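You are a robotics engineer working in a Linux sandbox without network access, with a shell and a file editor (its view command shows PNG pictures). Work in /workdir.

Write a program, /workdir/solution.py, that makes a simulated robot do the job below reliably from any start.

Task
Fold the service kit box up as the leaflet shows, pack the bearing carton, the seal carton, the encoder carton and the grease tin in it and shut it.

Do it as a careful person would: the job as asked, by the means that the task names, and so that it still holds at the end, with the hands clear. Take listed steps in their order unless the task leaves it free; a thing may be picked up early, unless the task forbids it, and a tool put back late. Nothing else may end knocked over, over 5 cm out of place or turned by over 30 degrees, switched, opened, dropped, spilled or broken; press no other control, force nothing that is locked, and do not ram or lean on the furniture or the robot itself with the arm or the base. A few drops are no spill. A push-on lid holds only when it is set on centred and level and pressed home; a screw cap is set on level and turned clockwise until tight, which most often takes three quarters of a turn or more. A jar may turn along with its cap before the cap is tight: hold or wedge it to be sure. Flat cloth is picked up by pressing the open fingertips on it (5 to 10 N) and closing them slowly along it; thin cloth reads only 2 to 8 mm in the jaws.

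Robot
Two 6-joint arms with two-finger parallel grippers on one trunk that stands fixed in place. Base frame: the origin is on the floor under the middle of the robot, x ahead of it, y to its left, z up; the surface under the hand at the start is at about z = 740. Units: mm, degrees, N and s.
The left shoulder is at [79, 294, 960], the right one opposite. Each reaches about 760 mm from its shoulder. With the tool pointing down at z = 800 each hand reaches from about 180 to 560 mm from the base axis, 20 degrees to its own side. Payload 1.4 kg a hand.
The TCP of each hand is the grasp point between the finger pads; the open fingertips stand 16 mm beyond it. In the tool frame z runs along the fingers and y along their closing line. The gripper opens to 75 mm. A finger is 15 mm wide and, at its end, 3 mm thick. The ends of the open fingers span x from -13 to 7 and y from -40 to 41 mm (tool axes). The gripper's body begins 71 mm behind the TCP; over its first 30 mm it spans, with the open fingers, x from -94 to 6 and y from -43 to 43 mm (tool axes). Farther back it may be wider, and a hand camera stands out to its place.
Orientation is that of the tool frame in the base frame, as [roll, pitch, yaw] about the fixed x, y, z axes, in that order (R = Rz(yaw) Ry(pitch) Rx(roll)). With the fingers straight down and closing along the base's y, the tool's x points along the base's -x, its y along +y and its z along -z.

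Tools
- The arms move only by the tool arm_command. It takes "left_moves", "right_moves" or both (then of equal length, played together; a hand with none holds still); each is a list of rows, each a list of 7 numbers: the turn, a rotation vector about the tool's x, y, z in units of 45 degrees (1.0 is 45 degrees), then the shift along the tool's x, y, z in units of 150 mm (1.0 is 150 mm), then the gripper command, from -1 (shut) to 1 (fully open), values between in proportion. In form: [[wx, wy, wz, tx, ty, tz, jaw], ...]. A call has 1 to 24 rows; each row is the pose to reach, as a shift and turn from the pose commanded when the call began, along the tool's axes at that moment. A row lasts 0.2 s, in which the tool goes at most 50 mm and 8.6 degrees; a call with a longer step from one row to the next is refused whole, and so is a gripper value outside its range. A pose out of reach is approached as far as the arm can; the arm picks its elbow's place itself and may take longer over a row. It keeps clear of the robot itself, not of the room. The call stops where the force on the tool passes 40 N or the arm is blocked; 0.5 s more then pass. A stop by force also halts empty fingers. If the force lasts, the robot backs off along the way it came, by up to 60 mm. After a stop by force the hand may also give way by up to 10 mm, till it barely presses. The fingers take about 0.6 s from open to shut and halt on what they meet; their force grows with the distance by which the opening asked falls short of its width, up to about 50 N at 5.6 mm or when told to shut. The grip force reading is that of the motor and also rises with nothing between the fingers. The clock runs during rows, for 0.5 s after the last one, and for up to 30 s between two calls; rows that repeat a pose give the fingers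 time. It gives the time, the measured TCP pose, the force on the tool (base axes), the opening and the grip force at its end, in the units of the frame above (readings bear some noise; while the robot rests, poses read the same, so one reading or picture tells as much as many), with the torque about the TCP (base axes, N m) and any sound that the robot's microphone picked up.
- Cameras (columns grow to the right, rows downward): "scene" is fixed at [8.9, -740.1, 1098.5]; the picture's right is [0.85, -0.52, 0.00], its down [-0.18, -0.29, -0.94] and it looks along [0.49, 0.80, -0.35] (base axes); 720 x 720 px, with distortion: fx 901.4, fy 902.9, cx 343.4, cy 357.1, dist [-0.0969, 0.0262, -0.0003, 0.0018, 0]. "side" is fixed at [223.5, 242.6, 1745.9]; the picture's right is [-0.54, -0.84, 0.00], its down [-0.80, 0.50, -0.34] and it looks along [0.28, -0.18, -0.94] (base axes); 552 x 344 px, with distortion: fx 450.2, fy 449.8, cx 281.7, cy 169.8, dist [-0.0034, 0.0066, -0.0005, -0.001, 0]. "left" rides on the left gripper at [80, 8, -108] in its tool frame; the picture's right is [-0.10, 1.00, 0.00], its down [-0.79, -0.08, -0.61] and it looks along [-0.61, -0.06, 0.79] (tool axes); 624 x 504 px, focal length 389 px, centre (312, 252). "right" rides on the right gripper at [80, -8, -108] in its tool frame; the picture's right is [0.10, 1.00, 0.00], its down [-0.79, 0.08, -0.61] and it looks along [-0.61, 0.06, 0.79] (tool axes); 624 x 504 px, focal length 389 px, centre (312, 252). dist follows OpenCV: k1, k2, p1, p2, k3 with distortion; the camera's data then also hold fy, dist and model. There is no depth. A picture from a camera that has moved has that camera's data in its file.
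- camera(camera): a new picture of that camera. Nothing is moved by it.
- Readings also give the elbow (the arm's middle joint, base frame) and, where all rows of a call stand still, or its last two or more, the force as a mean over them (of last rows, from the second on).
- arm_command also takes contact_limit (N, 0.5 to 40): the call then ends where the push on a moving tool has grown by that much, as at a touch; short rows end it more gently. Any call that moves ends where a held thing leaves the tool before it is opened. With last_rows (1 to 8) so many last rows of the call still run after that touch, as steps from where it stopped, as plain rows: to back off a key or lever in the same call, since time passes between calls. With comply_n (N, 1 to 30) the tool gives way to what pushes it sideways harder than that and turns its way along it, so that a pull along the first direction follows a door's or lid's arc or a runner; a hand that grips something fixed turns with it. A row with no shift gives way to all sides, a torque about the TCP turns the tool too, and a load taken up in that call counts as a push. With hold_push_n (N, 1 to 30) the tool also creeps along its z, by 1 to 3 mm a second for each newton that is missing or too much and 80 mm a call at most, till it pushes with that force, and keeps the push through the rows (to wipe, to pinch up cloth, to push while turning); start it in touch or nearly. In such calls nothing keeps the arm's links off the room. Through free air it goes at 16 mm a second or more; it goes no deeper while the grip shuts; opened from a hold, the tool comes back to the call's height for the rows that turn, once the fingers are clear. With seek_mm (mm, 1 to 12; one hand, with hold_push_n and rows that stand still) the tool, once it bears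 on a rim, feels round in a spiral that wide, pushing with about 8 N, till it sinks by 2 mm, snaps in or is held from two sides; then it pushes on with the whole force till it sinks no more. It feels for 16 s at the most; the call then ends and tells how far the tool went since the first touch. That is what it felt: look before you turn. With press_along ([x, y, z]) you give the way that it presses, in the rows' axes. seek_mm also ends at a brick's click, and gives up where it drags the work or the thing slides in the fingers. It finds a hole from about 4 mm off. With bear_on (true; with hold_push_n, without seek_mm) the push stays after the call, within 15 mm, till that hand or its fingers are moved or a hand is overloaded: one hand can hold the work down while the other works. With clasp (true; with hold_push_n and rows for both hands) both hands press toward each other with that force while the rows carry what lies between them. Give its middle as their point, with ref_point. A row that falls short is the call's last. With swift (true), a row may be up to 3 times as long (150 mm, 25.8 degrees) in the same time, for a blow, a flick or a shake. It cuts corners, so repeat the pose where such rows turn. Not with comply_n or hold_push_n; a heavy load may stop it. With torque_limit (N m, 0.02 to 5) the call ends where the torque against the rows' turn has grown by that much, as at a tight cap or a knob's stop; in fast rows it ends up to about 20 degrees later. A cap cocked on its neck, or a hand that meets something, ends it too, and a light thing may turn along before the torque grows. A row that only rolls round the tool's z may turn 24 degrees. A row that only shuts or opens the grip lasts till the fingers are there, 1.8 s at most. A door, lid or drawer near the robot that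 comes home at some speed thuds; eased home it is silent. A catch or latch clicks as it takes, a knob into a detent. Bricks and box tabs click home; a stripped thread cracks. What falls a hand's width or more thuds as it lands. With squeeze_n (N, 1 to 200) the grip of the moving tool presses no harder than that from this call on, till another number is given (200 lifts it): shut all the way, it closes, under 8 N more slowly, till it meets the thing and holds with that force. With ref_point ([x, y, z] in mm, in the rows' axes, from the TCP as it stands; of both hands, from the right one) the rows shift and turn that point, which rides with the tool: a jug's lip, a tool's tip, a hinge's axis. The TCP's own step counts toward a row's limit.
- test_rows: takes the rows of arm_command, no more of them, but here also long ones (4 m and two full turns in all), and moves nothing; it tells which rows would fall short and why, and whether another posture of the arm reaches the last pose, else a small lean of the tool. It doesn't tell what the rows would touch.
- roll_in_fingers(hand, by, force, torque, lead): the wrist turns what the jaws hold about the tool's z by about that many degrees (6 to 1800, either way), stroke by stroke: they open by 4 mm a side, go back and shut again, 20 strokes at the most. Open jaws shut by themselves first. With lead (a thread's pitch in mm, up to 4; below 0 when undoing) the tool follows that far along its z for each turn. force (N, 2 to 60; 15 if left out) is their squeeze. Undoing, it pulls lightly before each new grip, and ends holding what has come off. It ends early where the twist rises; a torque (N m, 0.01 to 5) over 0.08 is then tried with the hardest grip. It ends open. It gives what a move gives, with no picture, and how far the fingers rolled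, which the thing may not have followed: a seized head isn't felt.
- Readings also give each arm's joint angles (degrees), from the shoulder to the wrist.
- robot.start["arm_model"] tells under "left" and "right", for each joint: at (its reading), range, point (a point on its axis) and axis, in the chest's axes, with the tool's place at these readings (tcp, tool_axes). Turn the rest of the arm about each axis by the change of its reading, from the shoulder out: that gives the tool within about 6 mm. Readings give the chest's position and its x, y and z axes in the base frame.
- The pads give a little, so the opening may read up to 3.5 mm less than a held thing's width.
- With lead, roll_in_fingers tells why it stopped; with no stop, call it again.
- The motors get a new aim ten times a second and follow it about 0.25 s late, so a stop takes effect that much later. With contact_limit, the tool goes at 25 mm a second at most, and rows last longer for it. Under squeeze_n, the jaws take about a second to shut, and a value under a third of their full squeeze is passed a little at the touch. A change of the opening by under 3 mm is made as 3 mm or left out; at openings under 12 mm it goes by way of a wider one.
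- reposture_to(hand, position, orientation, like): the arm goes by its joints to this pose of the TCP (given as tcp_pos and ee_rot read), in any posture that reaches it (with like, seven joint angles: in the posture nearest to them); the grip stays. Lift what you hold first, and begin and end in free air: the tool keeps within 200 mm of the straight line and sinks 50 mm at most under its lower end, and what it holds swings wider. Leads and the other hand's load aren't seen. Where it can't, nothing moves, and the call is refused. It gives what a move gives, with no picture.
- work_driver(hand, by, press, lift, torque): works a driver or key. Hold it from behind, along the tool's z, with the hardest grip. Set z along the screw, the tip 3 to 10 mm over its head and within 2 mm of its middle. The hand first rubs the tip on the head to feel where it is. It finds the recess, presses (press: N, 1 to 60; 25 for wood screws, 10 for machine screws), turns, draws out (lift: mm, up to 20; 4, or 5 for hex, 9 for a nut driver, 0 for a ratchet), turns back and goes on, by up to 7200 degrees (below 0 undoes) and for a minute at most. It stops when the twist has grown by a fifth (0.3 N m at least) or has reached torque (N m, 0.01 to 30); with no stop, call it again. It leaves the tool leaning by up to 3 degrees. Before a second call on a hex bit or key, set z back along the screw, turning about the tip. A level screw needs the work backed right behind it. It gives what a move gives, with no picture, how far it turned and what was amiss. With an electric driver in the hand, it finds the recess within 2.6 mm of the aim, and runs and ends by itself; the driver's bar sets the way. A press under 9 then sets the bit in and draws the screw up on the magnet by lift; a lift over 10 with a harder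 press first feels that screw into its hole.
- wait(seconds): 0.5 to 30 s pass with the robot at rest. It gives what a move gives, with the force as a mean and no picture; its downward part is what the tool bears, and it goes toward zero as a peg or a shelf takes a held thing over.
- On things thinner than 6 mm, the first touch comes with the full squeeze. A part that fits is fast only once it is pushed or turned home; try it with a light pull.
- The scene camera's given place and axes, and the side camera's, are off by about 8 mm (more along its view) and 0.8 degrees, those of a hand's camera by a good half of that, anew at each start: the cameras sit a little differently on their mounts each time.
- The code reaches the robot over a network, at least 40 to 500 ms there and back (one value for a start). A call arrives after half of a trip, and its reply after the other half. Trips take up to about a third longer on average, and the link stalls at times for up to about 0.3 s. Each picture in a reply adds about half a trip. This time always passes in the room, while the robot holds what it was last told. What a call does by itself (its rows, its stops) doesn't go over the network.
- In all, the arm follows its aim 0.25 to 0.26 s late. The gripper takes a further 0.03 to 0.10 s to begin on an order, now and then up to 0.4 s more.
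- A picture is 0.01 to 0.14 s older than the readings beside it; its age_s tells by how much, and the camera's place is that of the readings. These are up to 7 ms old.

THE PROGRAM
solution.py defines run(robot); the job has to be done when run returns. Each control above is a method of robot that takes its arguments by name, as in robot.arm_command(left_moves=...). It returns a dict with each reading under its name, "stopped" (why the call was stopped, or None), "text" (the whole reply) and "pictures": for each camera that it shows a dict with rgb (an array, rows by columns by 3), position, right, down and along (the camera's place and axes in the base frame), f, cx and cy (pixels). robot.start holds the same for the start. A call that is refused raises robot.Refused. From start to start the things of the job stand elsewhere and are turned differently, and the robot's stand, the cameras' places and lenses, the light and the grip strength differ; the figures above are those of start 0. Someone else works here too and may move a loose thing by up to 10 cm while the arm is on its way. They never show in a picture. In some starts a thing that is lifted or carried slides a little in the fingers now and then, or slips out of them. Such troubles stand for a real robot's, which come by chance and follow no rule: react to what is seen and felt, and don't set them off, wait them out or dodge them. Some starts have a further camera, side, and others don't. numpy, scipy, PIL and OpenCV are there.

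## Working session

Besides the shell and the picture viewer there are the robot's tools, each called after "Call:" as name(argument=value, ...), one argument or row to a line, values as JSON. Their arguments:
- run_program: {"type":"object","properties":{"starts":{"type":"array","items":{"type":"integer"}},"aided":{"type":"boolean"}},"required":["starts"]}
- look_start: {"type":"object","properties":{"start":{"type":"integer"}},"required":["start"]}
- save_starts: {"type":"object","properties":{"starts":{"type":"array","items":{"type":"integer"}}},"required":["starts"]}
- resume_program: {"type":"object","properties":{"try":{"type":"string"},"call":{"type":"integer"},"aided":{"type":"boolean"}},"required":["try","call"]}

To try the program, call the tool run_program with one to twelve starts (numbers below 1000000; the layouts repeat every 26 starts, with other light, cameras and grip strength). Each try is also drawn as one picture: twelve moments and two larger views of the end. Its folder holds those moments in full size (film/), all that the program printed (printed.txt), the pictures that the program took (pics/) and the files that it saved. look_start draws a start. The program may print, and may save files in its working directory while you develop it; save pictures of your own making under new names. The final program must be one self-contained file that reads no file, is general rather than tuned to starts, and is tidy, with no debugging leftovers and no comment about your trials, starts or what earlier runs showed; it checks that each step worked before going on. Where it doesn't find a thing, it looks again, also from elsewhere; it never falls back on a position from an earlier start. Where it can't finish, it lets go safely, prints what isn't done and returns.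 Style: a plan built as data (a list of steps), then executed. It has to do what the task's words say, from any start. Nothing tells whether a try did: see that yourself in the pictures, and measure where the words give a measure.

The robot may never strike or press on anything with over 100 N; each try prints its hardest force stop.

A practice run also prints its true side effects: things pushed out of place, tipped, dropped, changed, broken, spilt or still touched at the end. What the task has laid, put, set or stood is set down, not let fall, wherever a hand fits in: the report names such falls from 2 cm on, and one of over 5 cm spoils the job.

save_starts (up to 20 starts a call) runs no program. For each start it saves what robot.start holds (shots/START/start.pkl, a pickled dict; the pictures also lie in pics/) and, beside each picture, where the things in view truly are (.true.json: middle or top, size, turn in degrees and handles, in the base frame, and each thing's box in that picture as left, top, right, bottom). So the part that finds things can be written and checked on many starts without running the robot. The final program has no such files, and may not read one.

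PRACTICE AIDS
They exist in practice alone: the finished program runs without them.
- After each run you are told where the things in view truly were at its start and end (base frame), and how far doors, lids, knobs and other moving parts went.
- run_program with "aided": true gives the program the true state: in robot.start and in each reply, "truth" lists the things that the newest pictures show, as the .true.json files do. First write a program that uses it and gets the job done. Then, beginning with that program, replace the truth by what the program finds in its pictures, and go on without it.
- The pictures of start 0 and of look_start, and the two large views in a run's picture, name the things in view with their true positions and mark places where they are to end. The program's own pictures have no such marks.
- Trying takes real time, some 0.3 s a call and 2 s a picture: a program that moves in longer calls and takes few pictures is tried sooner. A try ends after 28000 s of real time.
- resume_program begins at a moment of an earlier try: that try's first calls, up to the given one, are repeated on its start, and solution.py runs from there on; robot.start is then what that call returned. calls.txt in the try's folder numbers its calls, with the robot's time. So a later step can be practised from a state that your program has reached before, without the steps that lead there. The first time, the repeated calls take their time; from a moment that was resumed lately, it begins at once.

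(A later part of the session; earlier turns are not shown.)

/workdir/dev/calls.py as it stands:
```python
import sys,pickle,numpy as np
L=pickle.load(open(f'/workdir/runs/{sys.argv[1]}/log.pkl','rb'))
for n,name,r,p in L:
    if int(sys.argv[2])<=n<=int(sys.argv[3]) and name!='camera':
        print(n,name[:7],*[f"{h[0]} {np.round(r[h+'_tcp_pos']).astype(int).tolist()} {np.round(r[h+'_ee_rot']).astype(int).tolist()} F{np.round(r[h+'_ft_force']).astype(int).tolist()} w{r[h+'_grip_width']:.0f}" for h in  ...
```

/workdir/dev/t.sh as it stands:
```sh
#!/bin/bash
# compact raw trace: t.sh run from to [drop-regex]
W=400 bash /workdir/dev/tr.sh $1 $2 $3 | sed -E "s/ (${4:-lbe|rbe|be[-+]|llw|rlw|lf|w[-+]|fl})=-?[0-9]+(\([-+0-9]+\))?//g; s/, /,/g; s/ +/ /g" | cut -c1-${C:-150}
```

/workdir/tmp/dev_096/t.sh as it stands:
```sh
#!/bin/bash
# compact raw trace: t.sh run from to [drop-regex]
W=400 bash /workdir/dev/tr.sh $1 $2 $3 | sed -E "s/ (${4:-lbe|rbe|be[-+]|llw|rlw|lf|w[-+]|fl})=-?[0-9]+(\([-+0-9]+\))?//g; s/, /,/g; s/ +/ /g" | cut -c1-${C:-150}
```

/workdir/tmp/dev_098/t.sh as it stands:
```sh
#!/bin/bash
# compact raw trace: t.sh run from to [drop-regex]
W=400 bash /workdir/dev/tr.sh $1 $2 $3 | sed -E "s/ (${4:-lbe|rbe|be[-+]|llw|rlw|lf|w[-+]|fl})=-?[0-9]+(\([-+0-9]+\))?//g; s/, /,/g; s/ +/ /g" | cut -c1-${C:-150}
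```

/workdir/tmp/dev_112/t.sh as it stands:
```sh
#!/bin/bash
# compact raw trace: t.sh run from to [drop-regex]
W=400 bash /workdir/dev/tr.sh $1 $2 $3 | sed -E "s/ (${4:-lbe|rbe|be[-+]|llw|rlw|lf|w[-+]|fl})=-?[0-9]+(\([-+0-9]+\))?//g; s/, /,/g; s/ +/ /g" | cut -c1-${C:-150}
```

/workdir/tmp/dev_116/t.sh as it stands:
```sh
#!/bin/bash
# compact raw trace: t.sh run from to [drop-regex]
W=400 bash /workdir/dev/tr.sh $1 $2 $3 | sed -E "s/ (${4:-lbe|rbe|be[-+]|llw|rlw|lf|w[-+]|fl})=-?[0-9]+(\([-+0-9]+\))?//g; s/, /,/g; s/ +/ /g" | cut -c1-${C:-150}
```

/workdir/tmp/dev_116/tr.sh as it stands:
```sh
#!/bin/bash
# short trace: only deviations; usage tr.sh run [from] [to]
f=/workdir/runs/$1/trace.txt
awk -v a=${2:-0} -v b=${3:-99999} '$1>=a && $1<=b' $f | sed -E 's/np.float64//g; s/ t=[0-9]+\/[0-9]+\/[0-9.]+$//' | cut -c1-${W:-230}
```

```bash
cd /workdir; C=260 bash dev/t.sh 116_start8 1095 1176 'xx' | sed -E 's/ (lfe|rfe|lbe|rbe|wt|iw|fw|ls|rs|s-|s\+|fe-|fe\+|be-|be\+|fr|to|in)=[0-9]+(\([-+0-9]+\))?//g; s/array//g'; echo; C=260 bash dev/t.sh 116_start14 935 1040 'xx' | sed -E 's/ (lfe|rfe|lbe|rbe|wt|iw|fw|ls|rs|s-|s\+|fe-|fe\+|be-|be\+|fr|to|in)=[0-9]+(\([-+0-9]+\))?//g; s/array//g'; ls runs/116_start8 runs/116_start8/pics | head -30
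```

```text
1095 slope 135 [ 3. 5. -12.] [ 5. -1. 1.] l=43 llw=92 bw=90 lf=70 rlw=92 @436,-86,0
1095 CHECKPOINT 1095
1097 look r ba,li [[1,1,0]] [(46,4),(250,19)] box 429,-80,0 d(-7,6,0.3) ba=90 li=43 w-=92 w+=92 fl=70 
1099 slope 144 [ 2. 6. -12.] [-6. 5. 4.] l=54 llw=92 bw=90 lf=70 rlw=92 @436,-86,0
1100 slope 150 [ 1. 6. -12.] [ 2. -1. 3.] l=60 llw=92 bw=90 lf=70 rlw=92 @436,-86,0
1101 slope 155 [ 1. 6. -11.] [-4. 3. 4.] l=66 llw=92 bw=90 lf=70 rlw=92 @436,-86,0
1105 tuck 155 76 [([ 5.,-3.,-1.]),([ -0., 6.,-11.])] l=66 llw=92 bw=90 lf=72 rlw=92 @436,-86,0
1106 tuck 155 90 [([ 4.,-3.,-4.]),([ -1., 6.,-10.])] l=68 llw=92 bw=90 lf=77 rlw=92 @436,-86,0
1107 tuck 156 104 [([ 3.,-4.,-6.]),([-1., 5.,-8.])] l=76 llw=92 bw=86 lf=87 rlw=92 @436,-84,0
1108 tuck 160 103 [([ 2.,-5.,-8.]),([-1., 4.,-7.])] l=77 llw=92 bw=86 lf=87 rlw=92 @436,-83,0
1109 tuck 164 101 [([ 1.,-5.,-7.]),([-0., 2.,-8.])] l=76 llw=92 bw=87 lf=92 rlw=92 @436,-83,0
1110 tuck 168 98 [([ 1.,-5.,-8.]),([ -0., -0.,-11.])] l=75 llw=92 bw=88 lf=94 rlw=92 @436,-83,0
1111 tuck 171 96 [([ 1.,-6.,-7.]),([ -0., -2.,-14.])] l=74 llw=92 bw=89 lf=94 rlw=92 @436,-83,0
1117 look rl ba,li [[-1,5,0],[-3,4,0]] [(52,0),(24,0),(243,5)] box 430,-85,0 d(-8,5,1.1) ba=75 li=54 w-=92(-3) w+=92(-3) fl=71(+18) 
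1117 == shut lid [('left',(0,-1,10),0.2),('right',[],0.2)]
1119 look r [[-1,2,0]] [(46,2)] box 432,-87,0 d(-6,3,1.1) ba=75 li=54 w-=92(-3) w+=92(-3) fl=71(+18) 
1127 look l [[0,0,0]] LOST box 432,-87,0 d(-6,3,1.1) ba=48(+27) li=42(+13) w-=92(-3) w+=92(-3) fl=71(+18) 
1127 TROUBLE shut lid the box does not look as it should
1139 look sslr ba,li [[0,-3,0],[0,-2,0]] [(313,0),(509,3),(54,30),(111,10)] box 431,-84,-0 d(-7,6,0.9) ba=48 li=42 w-=92(-3) w+=92 fl=71(+18) 
1139 == shut lid [('left',(0,-1,10),0.2),('right',[],0.2)]
1141 look r [[0,1,0]] [(47,3)] box 431,-85,0 d(-7,5,1.0) ba=48 li=42 w-=92(-3) w+=92 fl=71(-12) 
1146 look l [[-1,-1,0]] [(26,7)] box 432,-85,-0 d(-6,4,0.9) ba=48 li=42 w-=92(-3) w+=92 fl=71(-12) 
1150 slope 104 [ 2. 3. -3.] [-3. 2. 1.] l=52 llw=92 bw=69 lf=71 rlw=92 @438,-89,-1
1151 slope 120 [ 3. 7. -10.] [-4. 2. 3.] l=56 llw=92 bw=73 lf=70 rlw=91 @438,-89,-1
1152 slope 135 [ 3. 10. -17.] [-4. 3. 5.] l=56 llw=91 bw=79 lf=70 rlw=91 @438,-89,-1
1152 CHECKPOINT 1152
1154 look r ba,li [[1,-2,0]] [(45,4),(237,19)] box 431,-83,-0 d(-7,6,0.9) ba=79 li=56 w-=91 w+=91 fl=70(-11) 
1156 slope 144 [ 0. 10. -15.] [1. 1. 4.] l=65 llw=91 bw=84 lf=70 rlw=94 @438,-89,-1
1157 slope 150 [-2. 8. -8.] [ 0. -0. 3.] l=74 llw=91 bw=86 lf=70 rlw=92 @438,-89,-1
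1158 slope 155 [-4. 5. -4.] [-1. 1. 2.] l=75 llw=91 bw=87 lf=70 rlw=92 @438,-89,-1
1162 tuck 155 76 [([-1., 0.,-0.]),([-5., 4., 0.])] l=74 llw=91 bw=89 lf=70 rlw=92 @438,-89,-1
1163 tuck 155 90 [([ 0.,-3.,-3.]),([-4., 3., 4.])] l=74 llw=91 bw=90 lf=70 rlw=92 @438,-89,-1
1164 tuck 156 104 [([ 1.,-4.,-5.]),([-2., 2., 7.])] l=79 llw=91 bw=86 lf=71 rlw=92 @438,-86,-1
1165 tuck 160 103 [([ 1.,-6.,-7.]),([ 2., 1.,10.])] l=83 llw=91 bw=87 lf=65 rlw=92 @439,-85,-1
1166 tuck 164 101 [([ 1., -7.,-10.]),([ 5., 0.,12.])] l=85 llw=91 bw=87 lf=58 rlw=92 @439,-85,-1
1167 tuck 168 98 [([ 0., -8.,-12.]),([ 7.,-1.,14.])] l=85 llw=91 bw=88 lf=55 rlw=92 @439,-85,-1
1168 tuck 171 96 [([ -1., -8.,-13.]),([ 9.,-3.,15.])] l=85 llw=91 bw=89 lf=52 rlw=92 @439,-85,-1
1174 look rl ba,li [[-2,2,0],[-4,1,0]] [(50,13),(0,67),(243,7)] box 434,-84,-1 d(-8,4,0.3) ba=69 li=56 w-=91 w+=92(-3) fl=56(+33) 
1174 == shut lid [('left',(0,-1,10),0.2),('right',[],0.2)]
1176 look r [[-1,0,0]] [(46,7)] box 435,-84,-1 d(-7,4,0.3) ba=69 li=56 w-=91 w+=92(-3) fl=56(+33) 

937 set 44.8 [-3. 3. 9.] [ 2.4 -1.4 6.6]
940 look l [[0,-1,0]] [(78,5)] box 459,-77,0 d(6,-2,0.3) ba=32 w-=88 w+=92 fl=64 
940 at [41. 38. 9.]
940 CHECKPOINT 940
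940 == shut lid [('left',(0,-1,10),0.5),('right',[],0.1)]
943 look r [[3,0,-1]] [(44,5)] box 456,-77,0 d(3,-2,0.3) ba=32 w-=88 w+=92 fl=64 
950 look l [[-2,-2,0]] [(0,32),(325,0),(558,1)] box 458,-75,0 d(4,-1,0.2) ba=32 w-=88 w+=92 fl=64 
953 slope 50 [ 0. 1. -2.] [ 3. 2. -3.] llw=88 bw=48 lf=64 rlw=92 @454,-74,0
954 slope 70 [ 1. 2. -1.] [ 4. 2. -1.] llw=88 bw=65 l=3 lf=64 rlw=92 @454,-74,0
955 slope 88 [ 1. 3. -2.] [-2. 2. 0.] llw=88 bw=81 l=4 lf=64 rlw=92 @454,-74,0
956 slope 104 [ 0. 2. -2.] [-5. 3. 0.] llw=88 bw=90 l=11 lf=64 rlw=92 @454,-74,0
957 slope 120 [-0. 2. -4.] [-4. 4. 4.] llw=88 bw=90 l=26 lf=64 rlw=92 @454,-74,0
958 slope 135 [-1. 3. -5.] [-4. 4. 2.] llw=88 bw=90 l=44 lf=64 rlw=92 @454,-74,0
958 CHECKPOINT 958
960 look r ba,li [[1,0,0]] [(44,0),(363,0)] box 457,-75,0 d(3,-1,0.1) ba=90 li=44 w-=88 w+=92 fl=64 
962 slope 144 [-2. 4. -6.] [ 2. -0. 3.] llw=88 bw=90 l=53 lf=64 rlw=92 @454,-74,0
963 slope 150 [-3. 5. -6.] [1. 1. 2.] llw=88 bw=90 l=59 lf=64 rlw=92 @454,-74,0
964 slope 155 [-4. 5. -6.] [ 0. -0. 4.] llw=88 bw=90 l=65 lf=64 rlw=92 @454,-74,0
967 tuck 155 76 [([-1.,-1.,-2.]),([-5., 6.,-5.])] llw=88 bw=90 l=68 lf=67 rlw=92 @454,-74,0
968 tuck 155 90 [([-1.,-1.,-4.]),([-5., 6.,-4.])] llw=88 bw=90 l=69 lf=77 rlw=92 @454,-74,0
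969 tuck 156 104 [([-1.,-2.,-7.]),([-5., 5.,-1.])] llw=88 bw=86 l=76 lf=85 rlw=92 @453,-72,0
970 tuck 160 103 [([ -2., -5.,-13.]),([-5., 3.,-0.])] llw=88 bw=86 l=77 lf=83 rlw=92 @453,-70,0
971 tuck 164 101 [([ -2., -7.,-22.]),([-4., 0.,-1.])] llw=88 bw=86 l=77 lf=83 rlw=92 @453,-70,0
972 tuck 168 98 [([ -3., -8.,-24.]),([-4.,-3.,-4.])] llw=88 bw=86 l=77 lf=82 rlw=92 @453,-70,0
973 tuck 171 96 [([ -2., -5.,-18.]),([-4.,-4.,-8.])] llw=88 bw=90 l=74 lf=86 rlw=92 @453,-70,0
979 look rl ba,li [[1,4,0],[0,3,0]] [(47,16),(46,19),(332,0)] box 457,-79,-0 d(4,-3,-0.3) ba=75 li=56 w-=88 w+=92(-3) fl=52(+37) 
979 == shut lid [('left',(0,-1,10),0.2),('right',[],0.1)]
981 look r [[0,1,0]] [(44,6)] box 457,-80,-0 d(4,-4,-0.3) ba=75 li=56 w-=88 w+=92(-3) fl=52(+37) 
987 look l [[0,0,0]] LOST box 457,-80,-0 d(4,-4,-0.3) ba=50(+26) li=49(+6) w-=88 w+=92(-3) fl=52(+37) 
987 TROUBLE shut lid the box does not look as it should
999 look sslr ba,li [[3,-3,1],[1,-3,0]] [(376,76),(404,11),(78,26),(145,22)] box 456,-76,-0 d(3,-0,-0.2) ba=50 li=48 w-=88 w+=92 fl=52(+37) 
999 TROUBLE shut lid it is out of reach
1011 look sslr fl [[-1,0,0],[-1,0,0]] [(376,0),(404,2),(84,13),(128,20)] box 457,-76,-0 d(4,-0,-0.1) ba=50 li=48 w-=88 w+=92 fl=52 
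1011 TROUBLE fold flap it is out of reach
1023 look sslr fl [[0,0,0],[0,1,0]] [(378,0),(404,2),(84,13),(154,22)] box 457,-77,-0 d(4,-1,-0.1) ba=50 li=48 w-=88 w+=92 fl=52 
1023 TROUBLE fold flap it is out of reach
1035 look sslr fl [[0,0,0],[0,0,0]] [(377,0),(404,2),(85,13),(107,21)] box 457,-76,-0 d(4,-0,-0.1) ba=50 li=48 w-=88 w+=92 fl=52 
1035 TROUBLE fold flap it is out of reach
runs/116_start8:
calls.txt
ck_1039.pkl
ck_1075.pkl
ck_1095.pkl
ck_110.pkl
ck_1152.pkl
ck_1214.pkl
ck_1304.pkl
ck_1320.pkl
ck_1336.pkl
ck_1355.pkl
ck_1415.pkl
ck_1432.pkl
ck_1489.pkl
ck_1525.pkl
ck_16.pkl
ck_180.pkl
ck_199.pkl
ck_241.pkl
ck_259.pkl
ck_300.pkl
ck_341.pkl
ck_370.pkl
ck_387.pkl
ck_415.pkl
ck_444.pkl
ck_507.pkl
ck_525.pkl
ck_542.pkl
```

```bash
cd /workdir; f(){ n=$(grep -m1 '== shut' runs/$1/trace.txt | cut -d' ' -f1); C=260 bash dev/t.sh $1 $n 9999 'xx' | sed -E 's/ (lfe|rfe|lbe|rbe|wt|iw|fw|ls|rs|s-|s\+|fe-|fe\+|be-|be\+|fr|to|in)=[0-9]+(\([-+0-9]+\))?//g; s/array//g' | grep -v 'slope [0-9][0-9] \|slope 1[02]\|CHECK' ; echo; }; f 116_start1; f 116_start11; ls runs | tail -20; python3 dev/calls.py 116_start8 1101 1116;  python3 dev/calls.py 116_start14 964 978
```

```text
940 look l [[-1,1,0]] [(69,1)] box 329,-55,-1 d(-6,-5,0.1) ba=32 w-=92 w+=90 fl=65 
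940 at [39. 40. 9.]
940 == shut lid [('left',(0,-1,10),0.5),('right',[],0.1)]
943 look r [[-1,-2,-1]] [(47,5)] box 330,-53,-1 d(-5,-3,0.0) ba=32 w-=92 w+=90 fl=65 
951 look l [[-2,-2,0]] [(0,65),(324,1),(536,3)] box 331,-51,-1 d(-4,-3,-0.1) ba=32 w-=92 w+=90 fl=65 
960 slope 135 [ 1. 4. -7.] [-1. 1. 5.] lf=65 bw=90 rlw=90 l=44 llw=92 @335,-48,-1
962 look r ba,li [[1,-1,0]] [(44,5),(296,0)] box 331,-50,-1 d(-4,-2,-0.1) ba=90(-5) li=44(+6) w-=92 w+=90 fl=65 
964 slope 144 [ 0. 5. -6.] [-2. 2. 3.] lf=65 bw=90 rlw=90 l=55 llw=92 @335,-48,-1
965 slope 150 [-1. 5. -5.] [ 5. -1. 1.] lf=65 bw=90 rlw=90 l=62 llw=92 @335,-48,-1
966 slope 155 [-1. 4. -4.] [0. 1. 5.] lf=65 bw=90 rlw=90 l=66 llw=92 @335,-48,-1
970 tuck 155 76 [([-0.,-0.,-0.]),([-2., 4.,-3.])] lf=65 bw=90 rlw=90 l=68 llw=92 @335,-48,-1
971 tuck 155 90 [([-1.,-0.,-1.]),([-2., 4.,-1.])] lf=76 bw=90 rlw=90 l=70 llw=92 @335,-48,-1
972 tuck 156 104 [([-0.,-0.,-2.]),([-2., 2., 2.])] lf=85 bw=86 rlw=90 l=77 llw=92 @335,-46,-1
973 tuck 160 103 [([-0., 1.,-2.]),([-2., 0., 2.])] lf=85 bw=86 rlw=90 l=77 llw=92 @335,-45,-1
974 tuck 164 101 [([-0., 1.,-2.]),([-2.,-1., 3.])] lf=95 bw=88 rlw=90 l=79 llw=92 @335,-45,-1
975 tuck 168 98 [([-0.,-1.,-1.]),([-1.,-3., 5.])] lf=91 bw=87 rlw=90 l=87 llw=92 @335,-44,-1
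976 tuck 171 96 [([ 1.,-2.,-1.]),([-0.,-4., 7.])] lf=90 bw=88 rlw=90 l=89 llw=92 @335,-44,-1
982 look rl ba,li [[0,-2,0],[2,-2,0]] [(58,0),(101,2),(226,0)] box 331,-48,-1 d(-3,-3,0.1) ba=88 li=94 w-=92 w+=90 fl=86(+3) 
982 LEFT []

934 look l [[2,1,0]] [(64,4)] box 427,-82,0 d(-10,-3,0.4) ba=31 li=-0(+3) w-=92 w+=92 fl=69 
934 at [47. 42. 9.]
934 == shut lid [('left',(0,-1,10),0.4),('right',[],0.2)]
937 look r [[-2,1,-1]] [(45,4)] box 428,-83,0 d(-9,-4,0.5) ba=31 li=-0(+3) w-=92 w+=92 fl=69 
945 look l [[-3,-2,0]] [(0,25),(329,3),(684,2)] box 430,-80,0 d(-7,-4,0.1) ba=31 li=-0 w-=92 w+=92 fl=69 
955 slope 135 [-1. 3. 2.] [-6. 4. 3.] llw=92 l=45 bw=90 lf=69 rlw=92 @437,-76,0
957 look r ba,li [[1,0,0]] [(44,9),(288,0)] box 429,-80,-0 d(-8,-4,-0.0) ba=90(-7) li=45(+8) w-=92 w+=92 fl=69 
959 slope 144 [-2. 3. 3.] [-2. 2. 3.] llw=92 l=55 bw=90 lf=69 rlw=92 @437,-76,0
960 slope 150 [-3. 3. 3.] [-4. 3. 4.] llw=92 l=61 bw=90 lf=69 rlw=92 @437,-76,0
961 slope 155 [-5. 3. 5.] [-2. 0. 3.] llw=92 l=67 bw=90 lf=69 rlw=92 @437,-76,0
965 tuck 155 76 [([-1.,-4., 3.]),([-5., 2., 6.])] llw=92 l=68 bw=90 lf=69 rlw=92 @437,-76,0
966 tuck 155 90 [([-1.,-4., 0.]),([-6., 2., 8.])] llw=92 l=69 bw=90 lf=76 rlw=92 @437,-76,0
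967 tuck 156 104 [([-2.,-5.,-2.]),([-6.,-0.,10.])] llw=92 l=77 bw=86 lf=85 rlw=92 @436,-74,-1
968 tuck 160 103 [([-3.,-5.,-5.]),([-6.,-3.,11.])] llw=92 l=77 bw=86 lf=85 rlw=92 @436,-74,-1
969 tuck 164 101 [([-4.,-3.,-5.]),([-6.,-4., 9.])] llw=92 l=72 bw=90 lf=93 rlw=92 @436,-74,-1
970 tuck 168 98 [([-4.,-3.,-5.]),([-5.,-5., 7.])] llw=92 l=72 bw=90 lf=96 rlw=92 @436,-74,-1
971 tuck 171 96 [([-4.,-3.,-4.]),([-6.,-7., 3.])] llw=92 l=72 bw=90 lf=96 rlw=92 @436,-74,-1
977 look rl ba,li [[1,9,0],[-4,10,0]] [(42,26),(48,6),(252,0)] box 431,-89,-2 d(-8,-2,0.5) ba=75 li=54 w-=92 w+=92(-3) fl=70(+19) 
977 == shut lid [('left',(0,-1,10),0.2),('right',[],0.1)]
979 look r [[0,0,0]] [(45,19)] box 431,-90,-2 d(-8,-3,0.4) ba=75 li=54 w-=92 w+=92(-3) fl=70(+19) 
987 look l [[-1,-1,0]] [(0,34),(213,48),(534,132)] box 432,-88,-2 d(-7,-3,0.0) ba=48(+27) li=41(+12) w-=92 w+=92(-3) fl=70(+19) 
992 slope 135 [ 2. -0. 8.] [-2. 2. 1.] llw=92 l=62 bw=85 lf=70 rlw=92 @439,-85,-2
994 look r ba,li [[-1,1,0]] [(45,1),(212,6)] box 432,-89,-2 d(-7,-4,0.0) ba=85(+10) li=62(-11) w-=92 w+=92(-3) fl=70(+19) 
996 slope 144 [ 5. -1. 13.] [-4. 2. 1.] llw=92 l=62 bw=89 lf=70 rlw=92 @439,-85,-2
997 slope 150 [ 6. -3. 17.] [-6. 4. 0.] llw=92 l=65 bw=90 lf=70 rlw=92 @439,-85,-2
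998 slope 155 [ 6. -4. 19.] [ 4. -0. -1.] llw=92 l=69 bw=90 lf=70 rlw=92 @439,-85,-2
1002 tuck 155 76 [([-0.,-4., 3.]),([ 6.,-6.,21.])] llw=92 l=69 bw=90 lf=70 rlw=92 @439,-85,-2
1003 tuck 155 90 [([-1.,-5., 1.]),([ 5.,-6.,23.])] llw=92 l=69 bw=90 lf=76 rlw=92 @439,-85,-2
1004 tuck 156 104 [([-1.,-5.,-2.]),([ 5.,-6.,23.])] llw=92 l=75 bw=86 lf=85 rlw=92 @440,-82,-2
1005 tuck 160 103 [([-3.,-6.,-4.]),([ 4.,-7.,23.])] llw=92 l=76 bw=86 lf=93 rlw=92 @440,-82,-2
1006 tuck 164 101 [([-3.,-8.,-4.]),([ 3.,-8.,21.])] llw=92 l=78 bw=86 lf=95 rlw=92 @440,-82,-2
1007 tuck 168 98 [([-3.,-9.,-4.]),([ 2.,-8.,21.])] llw=92 l=82 bw=87 lf=93 rlw=92 @440,-82,-2
1008 tuck 171 96 [([ -3.,-10., -4.]),([ 1.,-9.,19.])] llw=92 l=84 bw=87 lf=93 rlw=92 @440,-82,-2
1014 look rl ba,li [[-1,0,0],[-1,-2,0]] [(50,21),(84,0),(204,1)] box 433,-88,-2 d(-7,-5,-0.3) ba=88 li=94 w-=92(-3) w+=92(-3) fl=86(+4) 
1014 LEFT []

113_start17
113_start2
113_start22
113_start4
113_start5
114_start17
115_start14
116_start1
116_start10
116_start11
116_start12
116_start13
116_start14
116_start15
116_start3
116_start6
116_start7
116_start8
116_start9
117_start13
1101 arm_com l [436, -28, 812] [-140, 11, -175] F[-4, 3, 4] w75 r [430, -214, 843] [-176, 53, -85] F[0, 1, -1] w75 
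1102 arm_com l [436, -27, 812] [-140, 11, -175] F[-1, 1, 3] w75 r [433, -200, 845] [-175, 53, -85] F[4, -1, 0] w75 
1103 arm_com l [436, -27, 812] [-140, 11, -175] F[-2, 1, 3] w75 r [434, -200, 846] [-175, 53, -85] F[6, -1, -1] w75 
1104 arm_com l [436, -27, 812] [-140, 11, -175] F[-2, 0, 3] w75 r [435, -201, 846] [-175, 53, -85] F[-1, 0, 0] w75 
1105 arm_com l [436, -27, 812] [-140, 11, -175] F[-1, 1, 3] w75 r [435, -175, 846] [-175, 54, -85] F[6, -2, -1] w75 
1106 arm_com l [435, -28, 811] [-140, 11, -175] F[0, 0, 2] w75 r [436, -170, 844] [-175, 54, -85] F[-4, -2, 1] w75 
1107 arm_com l [434, -26, 808] [-140, 11, -175] F[2, 0, 2] w75 r [439, -161, 837] [-174, 54, -84] F[-1, -3, 1] w75 
1108 arm_com l [434, -26, 807] [-141, 11, -175] F[-2, 4, 3] w75 r [438, -165, 826] [-174, 54, -84] F[0, -3, 2] w75 
1109 arm_com l [434, -27, 806] [-141, 11, -175] F[-1, 4, 5] w75 r [437, -167, 813] [-174, 54, -84] F[-1, -2, 2] w75 
1110 arm_com l [434, -28, 807] [-142, 11, -175] F[2, 3, 6] w75 r [436, -168, 814] [-174, 54, -84] F[-1, -1, 1] w75 
1111 arm_com l [434, -28, 806] [-142, 11, -175] F[-6, 9, 12] w75 r [436, -169, 812] [-174, 54, -84] F[0, -1, 1] w75 
1112 arm_com l [436, -31, 805] [-142, 11, -175] F[-2, 6, 11] w75 r [434, -213, 819] [-175, 54, -84] F[-3, 2, 0] w75 
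1113 arm_com l [437, -34, 804] [-142, 11, -176] F[-3, 6, 14] w75 r [434, -213, 819] [-175, 54, -84] F[-3, 1, 1] w75 
1114 arm_com l [431, -5, 849] [-144, 10, -176] F[1, 1, -3] w75 r [434, -213, 819] [-175, 54, -84] F[-2, 1, 1] w75 
964 arm_com l [456, -3, 805] [-141, 6, -175] F[0, 0, 4] w75 r [455, -205, 846] [178, 53, -90] F[0, 1, -1] w75 
965 arm_com l [456, -3, 805] [-141, 6, -175] F[0, -1, 3] w75 r [456, -192, 848] [179, 53, -90] F[4, -2, 0] w75 
966 arm_com l [456, -3, 805] [-141, 6, -175] F[0, 0, 3] w75 r [455, -192, 847] [179, 53, -90] F[4, -1, -1] w75 
967 arm_com l [455, -3, 803] [-142, 6, -175] F[0, 0, 2] w75 r [454, -164, 844] [179, 54, -90] F[7, -2, -2] w75 
968 arm_com l [455, -3, 803] [-142, 6, -175] F[1, 0, 3] w75 r [455, -158, 841] [180, 54, -89] F[1, -2, 2] w75 
969 arm_com l [454, -1, 800] [-142, 6, -175] F[-4, 2, 3] w75 r [456, -150, 836] [-179, 54, -88] F[0, -2, 3] w75 
970 arm_com l [453, 0, 799] [-143, 6, -175] F[1, 2, 3] w75 r [456, -150, 833] [-180, 55, -88] F[-1, -4, 4] w75 
971 arm_com l [453, 0, 799] [-143, 6, -175] F[-5, 5, 4] w75 r [456, -151, 830] [179, 58, -90] F[-2, -3, 7] w75 
972 arm_com l [453, 0, 799] [-144, 5, -175] F[-4, 7, 8] w75 r [457, -154, 823] [179, 59, -91] F[-1, -3, 8] w75 
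973 arm_com l [453, -3, 799] [-144, 5, -175] F[-2, 7, 12] w75 r [454, -165, 801] [179, 55, -91] F[2, -4, 3] w75 
974 arm_com l [454, -4, 789] [-146, 5, -175] F[-1, 5, 7] w75 r [454, -205, 806] [179, 53, -90] F[-2, 0, 1] w75 
975 arm_com l [454, -4, 786] [-146, 5, -175] F[-5, 6, 11] w75 r [454, -205, 806] [180, 53, -89] F[-2, 1, 1] w75 
976 arm_com l [453, 18, 841] [-147, 6, -175] F[4, -2, 0] w75 r [454, -205, 806] [180, 53, -89] F[-2, 0, 0] w75 
```

```bash
cd /workdir; cat dev/p1b_shape.py; cat tmp/b1.txt; C=200 bash dev/t.sh 116_start8 862 1000 | sed -E 's/ (s-|s\+|fe-|fe\+|be-|be\+|fr|to|in|ba)=[0-9]+(\([-+0-9]+\))?//g' | grep -v CHECK;  C=200 bash dev/t.sh 116_start14 815 880 | sed -E 's/ (s-|s\+|fe-|fe\+|be-|be\+|fr|to|in|ba)=[0-9]+(\([-+0-9]+\))?//g' | grep -v CHECK; cat tmp/t5.py
```

```text
# ------------------------------------------------------ the robot's shape
# The arm is a string of balls. Finger and hand balls are given as x, (y,) z, radius in the tool frame.

TIP_BALLS = np.array([(1, 13, 2), (3, 3, 3), (-12, 4, 3), (2, -8, 4), (-22, -6, 4)], float)
FINGER_BALLS = np.array([(1, -19, 5), (-1, -31, 7), (-4, -46, 10), (-36, -18, 5), (-52, -30, 6),
                         (-70, -42, 7), (-87, -48, 8), (-22, -30, 7), (-30, -46, 10), (-55, -48, 9)], float)
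HAND_BALLS = np.array([(x, y, -78, 14) for x in (-80, -56, -32, -8) for y in (-30, 0, 30)]
                      + [(-44, 0, z, 32) for z in (-112, -140, -168)]
                      + [(15, 0, -128, 10), (48, 0, -128, 10), (84, 0, -124, 22)], float)
JAW_BALLS = np.array([(x, s, z, r) for group in (TIP_BALLS, FINGER_BALLS) for x, z, r in group for s in (-1, 1)])
RADII = np.r_[JAW_BALLS[:, 3], HAND_BALLS[:, 3], [36] * 3, [30] * 2, [38], [31] * 6, [40] * 2, [35] * 6]
TIPS, FINGERS, HAND, UPPER = np.s_[:10], np.s_[10:30], np.s_[:51], np.s_[-8:]
BEYOND_TIPS, BEYOND_FINGERS, BELOW_ELBOW = np.s_[10:], np.s_[30:], np.s_[:54]
OUTERMOST = np.r_[2, 3, 14, 15, 22, 23, 30, 32, 33, 35, 36, 38, 39, 41:59]


def balls(hand, q, jaw):
    places, spins, tcp, axes = chain(hand, q)
    shoulder, elbow, knuckle, wrist = (places[..., k, :] for k in (1, 2, 3, 4))
    out = -spins[..., 4, :]
    crank = elbow + rot(EZ, q[..., 0]) @ rot(EY, q[..., 1] + q[..., 2] - 90) @ vec(60, 0, 60)
    tool = np.broadcast_to(np.vstack([JAW_BALLS, HAND_BALLS])[:, :3], q.shape[:-1] + (48, 3)).copy()
    tool[..., :30, 1] *= np.asarray(jaw)[..., None] / 2 + JAW_BALLS[:, 3]
    arm = [wrist + d * out for d in (10, 42, 72)] + [wrist + 60 * out + s * (knuckle - wrist - 60 * out) for s in (0.35, 0.7)]
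    arm += [knuckle + s * (crank - knuckle) for s in np.arange(7) / 7] + [crank]
    arm += [elbow + s * (shoulder - elbow) for s in np.arange(7) / 6]
    return np.concatenate([tool @ np.swapaxes(axes, -1, -2) + tcp[..., None, :], np.stack(arm, -2)], -2)


def ball_gaps(a, b, part_a=np.s_[:], part_b=np.s_[:]):
    """The narrowest gap between two strings of balls."""
    a, b = a[..., part_a, :].astype(np.float32), b[..., part_b, :].astype(np.float32)
    squares = (a * a).sum(-1)[..., None] + (b * b).sum(-1)[..., None, :] - 2 * a @ np.swapaxes(b, -1, -2)
    return (np.sqrt(np.maximum(squares, 0)) - (RADII[part_a, None] + RADII[part_b]).astype(np.float32)).min((-1, -2))


def trunk_gap(points):
    """The gap to the space that the robot keeps free round its stand."""
    front = np.where(np.arange(len(RADII)) < len(JAW_BALLS), 176, 160)[BELOW_ELBOW]
    ahead, above = points[..., BELOW_ELBOW, 0] - front, points[..., BELOW_ELBOW, 2] - 920
    return (np.hypot(np.maximum(ahead, 0), np.maximum(above, 0)) - RADII[BELOW_ELBOW]).min(-1)
job.back('113_start17',862)
from_step(job,'shut lid',1,3)
865 slope 30 [-3. -1. 4.] [ 1. 0. -6.] l=4 bw=23 lfe=90 wt=82 iw=98 fw=90 ls=89 rfe=90 rs=89 @437,-170,15
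866 slope 50 [-2. -2. 6.] [-1. 2. -3.] l=9 bw=38 lfe=90 wt=82 iw=98 fw=90 ls=89 rfe=90 rs=89 @437,-170,15
867 slope 70 [-2. -2. 4.] [-2. 3. -0.] l=10 bw=59 lfe=90 wt=82 iw=98 fw=90 ls=89 rfe=90 rs=89 @437,-170,15
868 slope 88 [-0. -1. 2.] [-5. 4. -1.] l=10 bw=76 lfe=90 wt=82 iw=98 fw=90 ls=89 rfe=90 rs=89 @437,-170,15
869 slope 104 [ 0. -2. 1.] [-4. 5. 1.] l=9 bw=90 lfe=90 wt=82 iw=98 fw=90 ls=89 rfe=90 rs=89 @437,-170,15
874 look lr ba,li [[-1,4,0],[-1,4,0]] [(0,1),(74,0),(324,0)] box 430,-163,15 d(-7,7,0.2) li=0(+3) 
878 == pack bearing carton [('right',[180,0,(44.0)],0.0),('right',[270,0],1.2)]
880 look r [[1,0,0]] [(22,0)] box 429,-164,15 d(-8,6,0.2) li=0(+3) 
880 TROUBLE pack bearing carton it is not where it was
892 look sslr [[0,-1,-1],[0,-1,0]] [(348,0),(505,2),(112,0),(133,0)] box 429,-163,15 d(-8,7,0.1) li=0 
896 == pack bearing carton [('right',[180,0,(44.0)],0.0),('right',[270,0],1.2)]
898 look r [[-1,1,0]] [(19,0)] box 429,-164,15 d(-8,6,0.3) li=0 
898 TROUBLE pack bearing carton it is not where it was
910 look sslr [[-1,-1,0],[0,-1,0]] [(347,0),(526,1),(108,0),(132,0)] box 429,-163,15 d(-8,7,0.2) 
914 == pack bearing carton [('right',[180,0,(44.0)],0.0),('right',[270,0],1.6)]
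916 look r [[0,0,0]] [(23,0)] box 430,-162,15 d(-7,8,0.2) 
921 gripped 43.7 44.0 [ 463. -317. 753.] [-1.1 -0.6 0.5]
925 look r [[0,-1,0]] [(91,2)] box 429,-161,15 d(-8,9,0.4) 
929 set 43.7 [-2. 1. 7.] [-1.5 -0.9 6. ]
932 look r [[0,1,0]] [(96,2)] box 429,-163,15 d(-8,7,0.3) 
932 at [-43. -25. 8.]
936 == pack seal carton [('right',[270,0,(50.0)],0.0),('right',[270,0],1.4)]
938 look r [[0,1,0]] [(133,0)] box 430,-164,15 d(-7,6,0.3) 
943 gripped 48.8 50.0 [ 378. -414. 751.] [ 0.6 0.9 -0.1]
946 look r [[0,-2,0]] [(104,0)] box 429,-162,15 d(-8,8,0.3) 
950 set 48.8 [-4. 1. 7.] [4.7 1.7 7.5]
953 look r [[0,0,0]] [(112,0)] box 429,-162,15 d(-8,8,0.3) 
953 at [ 36. -27. 8.]
957 == pack encoder carton [('left',[180,30,(46.0)],0.0),('left',[90,30],3.3)]
960 look l [[-3,1,0]] [(157,3)] box 430,-162,15 d(-7,8,0.1) 
960 TROUBLE pack encoder carton it is not where it was
972 look sslr [[1,0,0],[1,0,1]] [(348,0),(512,1),(111,0),(133,0)] box 429,-162,15 d(-8,8,0.2) 
976 == pack encoder carton [('left',[180,30,(46.0)],0.0),('left',[90,30],3.4)]
979 look l [[-4,1,0]] [(156,4)] box 430,-162,15 d(-7,8,-0.3) 
984 gripped 45.6 46.0 [414. 328. 754.] [-0.3 -0.6 -0.2]
987 look l [[0,2,-1]] [(51,0)] box 430,-164,15 d(-7,6,-0.0) 
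991 set 45.6 [ 0. 3. 10.] [ 3.7 -4.6 7.2]
994 look l [[0,0,-1]] [(75,0)] box 430,-164,15 d(-7,6,-0.0) 
994 TROUBLE pack encoder carton it is not seen in the box
815 raked [ 708.13178823 -234.68312553 760.2675243 ] [ 3.3 -1.2 1.5]
821 awkward pack seal carton 20.0 to [455. -80.] 0.0
821 slide right side- (0,-1,15) 0.1
824 look r [[1,2,-1]] [(144,1)] box 503,-81,14 d(2,-4,1.0) li=-0 
834 look rs [[-1,1,0]] [(222,1),(341,0)] box 456,-81,0 d(3,-6,0.1) 
834 == pack seal carton [('right',[165,48,(46.0)],0.0),('right',[270,30],1.7)]
836 look r [[0,0,0]] [(0,0)] box 456,-81,0 d(3,-6,0.1) 
836 TROUBLE pack seal carton it is not where it was
848 look sslr [[-1,-4,-1],[0,-3,0]] [(411,0),(569,1),(170,22),(134,6)] box 457,-77,-0 d(4,-2,-0.1) 
852 == pack seal carton [('right',[180,48,(46.0)],0.0),('right',[270,30],2.3)]
854 look r [[0,0,0]] [(0,0)] box 457,-77,-0 d(4,-2,-0.1) 
858 gripped 44.8 50.0 [ 705. -238. 752.] [-3.4 0.1 1. ]
861 look r [[0,0,0]] [(39,2)] box 456,-77,-0 d(3,-2,-0.0) 
864 set 44.8 [-5. -4. 11.] [ 2.1 -0.1 5.2]
867 look r [[0,-1,0]] [(52,0)] box 456,-77,-0 d(3,-2,-0.0) 
867 TROUBLE pack seal carton it is not seen in the box
879 look sslr [[0,0,0],[0,0,0]] [(411,0),(572,1),(166,22),(151,5)] box 457,-76,-0 d(4,-1,-0.0) 
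exec(open('/workdir/dev/replay.py').read())
def show(run,ns,out,cols=3,w=520):
    R=Replay(run); ims=[]
    for n in ns:
        k=max(int(f.split('_')[-1][:-4]) for f in glob.glob(R.dir+'/look_*.pkl') if int(f.split('_')[-1][:-4])<n)
        d,cams,kw,T,n1=pickle.load(open(f'{R.dir}/look_{k}.pkl','rb')); j=R.job(); set_state(j,d); R.n=k
        vs=[j.belief.view(c) for c in dict.fromkeys(cams+('scene',)*bool(kw.get('folds')))]
        pre=[overlay(v,j.box,(0,0,255)) for v in vs]
        m=j.belief.follow(vs,kw.get('folds') or {},2)
        print(n,cams,kw,m,[agreement(v,j.box) for v in vs])
        ims+=[crop(v,j.box,overlay(v,j.box,im=p)) for v,p in zip(vs,pre)]
    sheet(ims,out,cols,w)
if __name__=='__main__':
    show(sys.argv[1],[int(a) for a in sys.argv[2:]],'/workdir/tmp/o.png')
```

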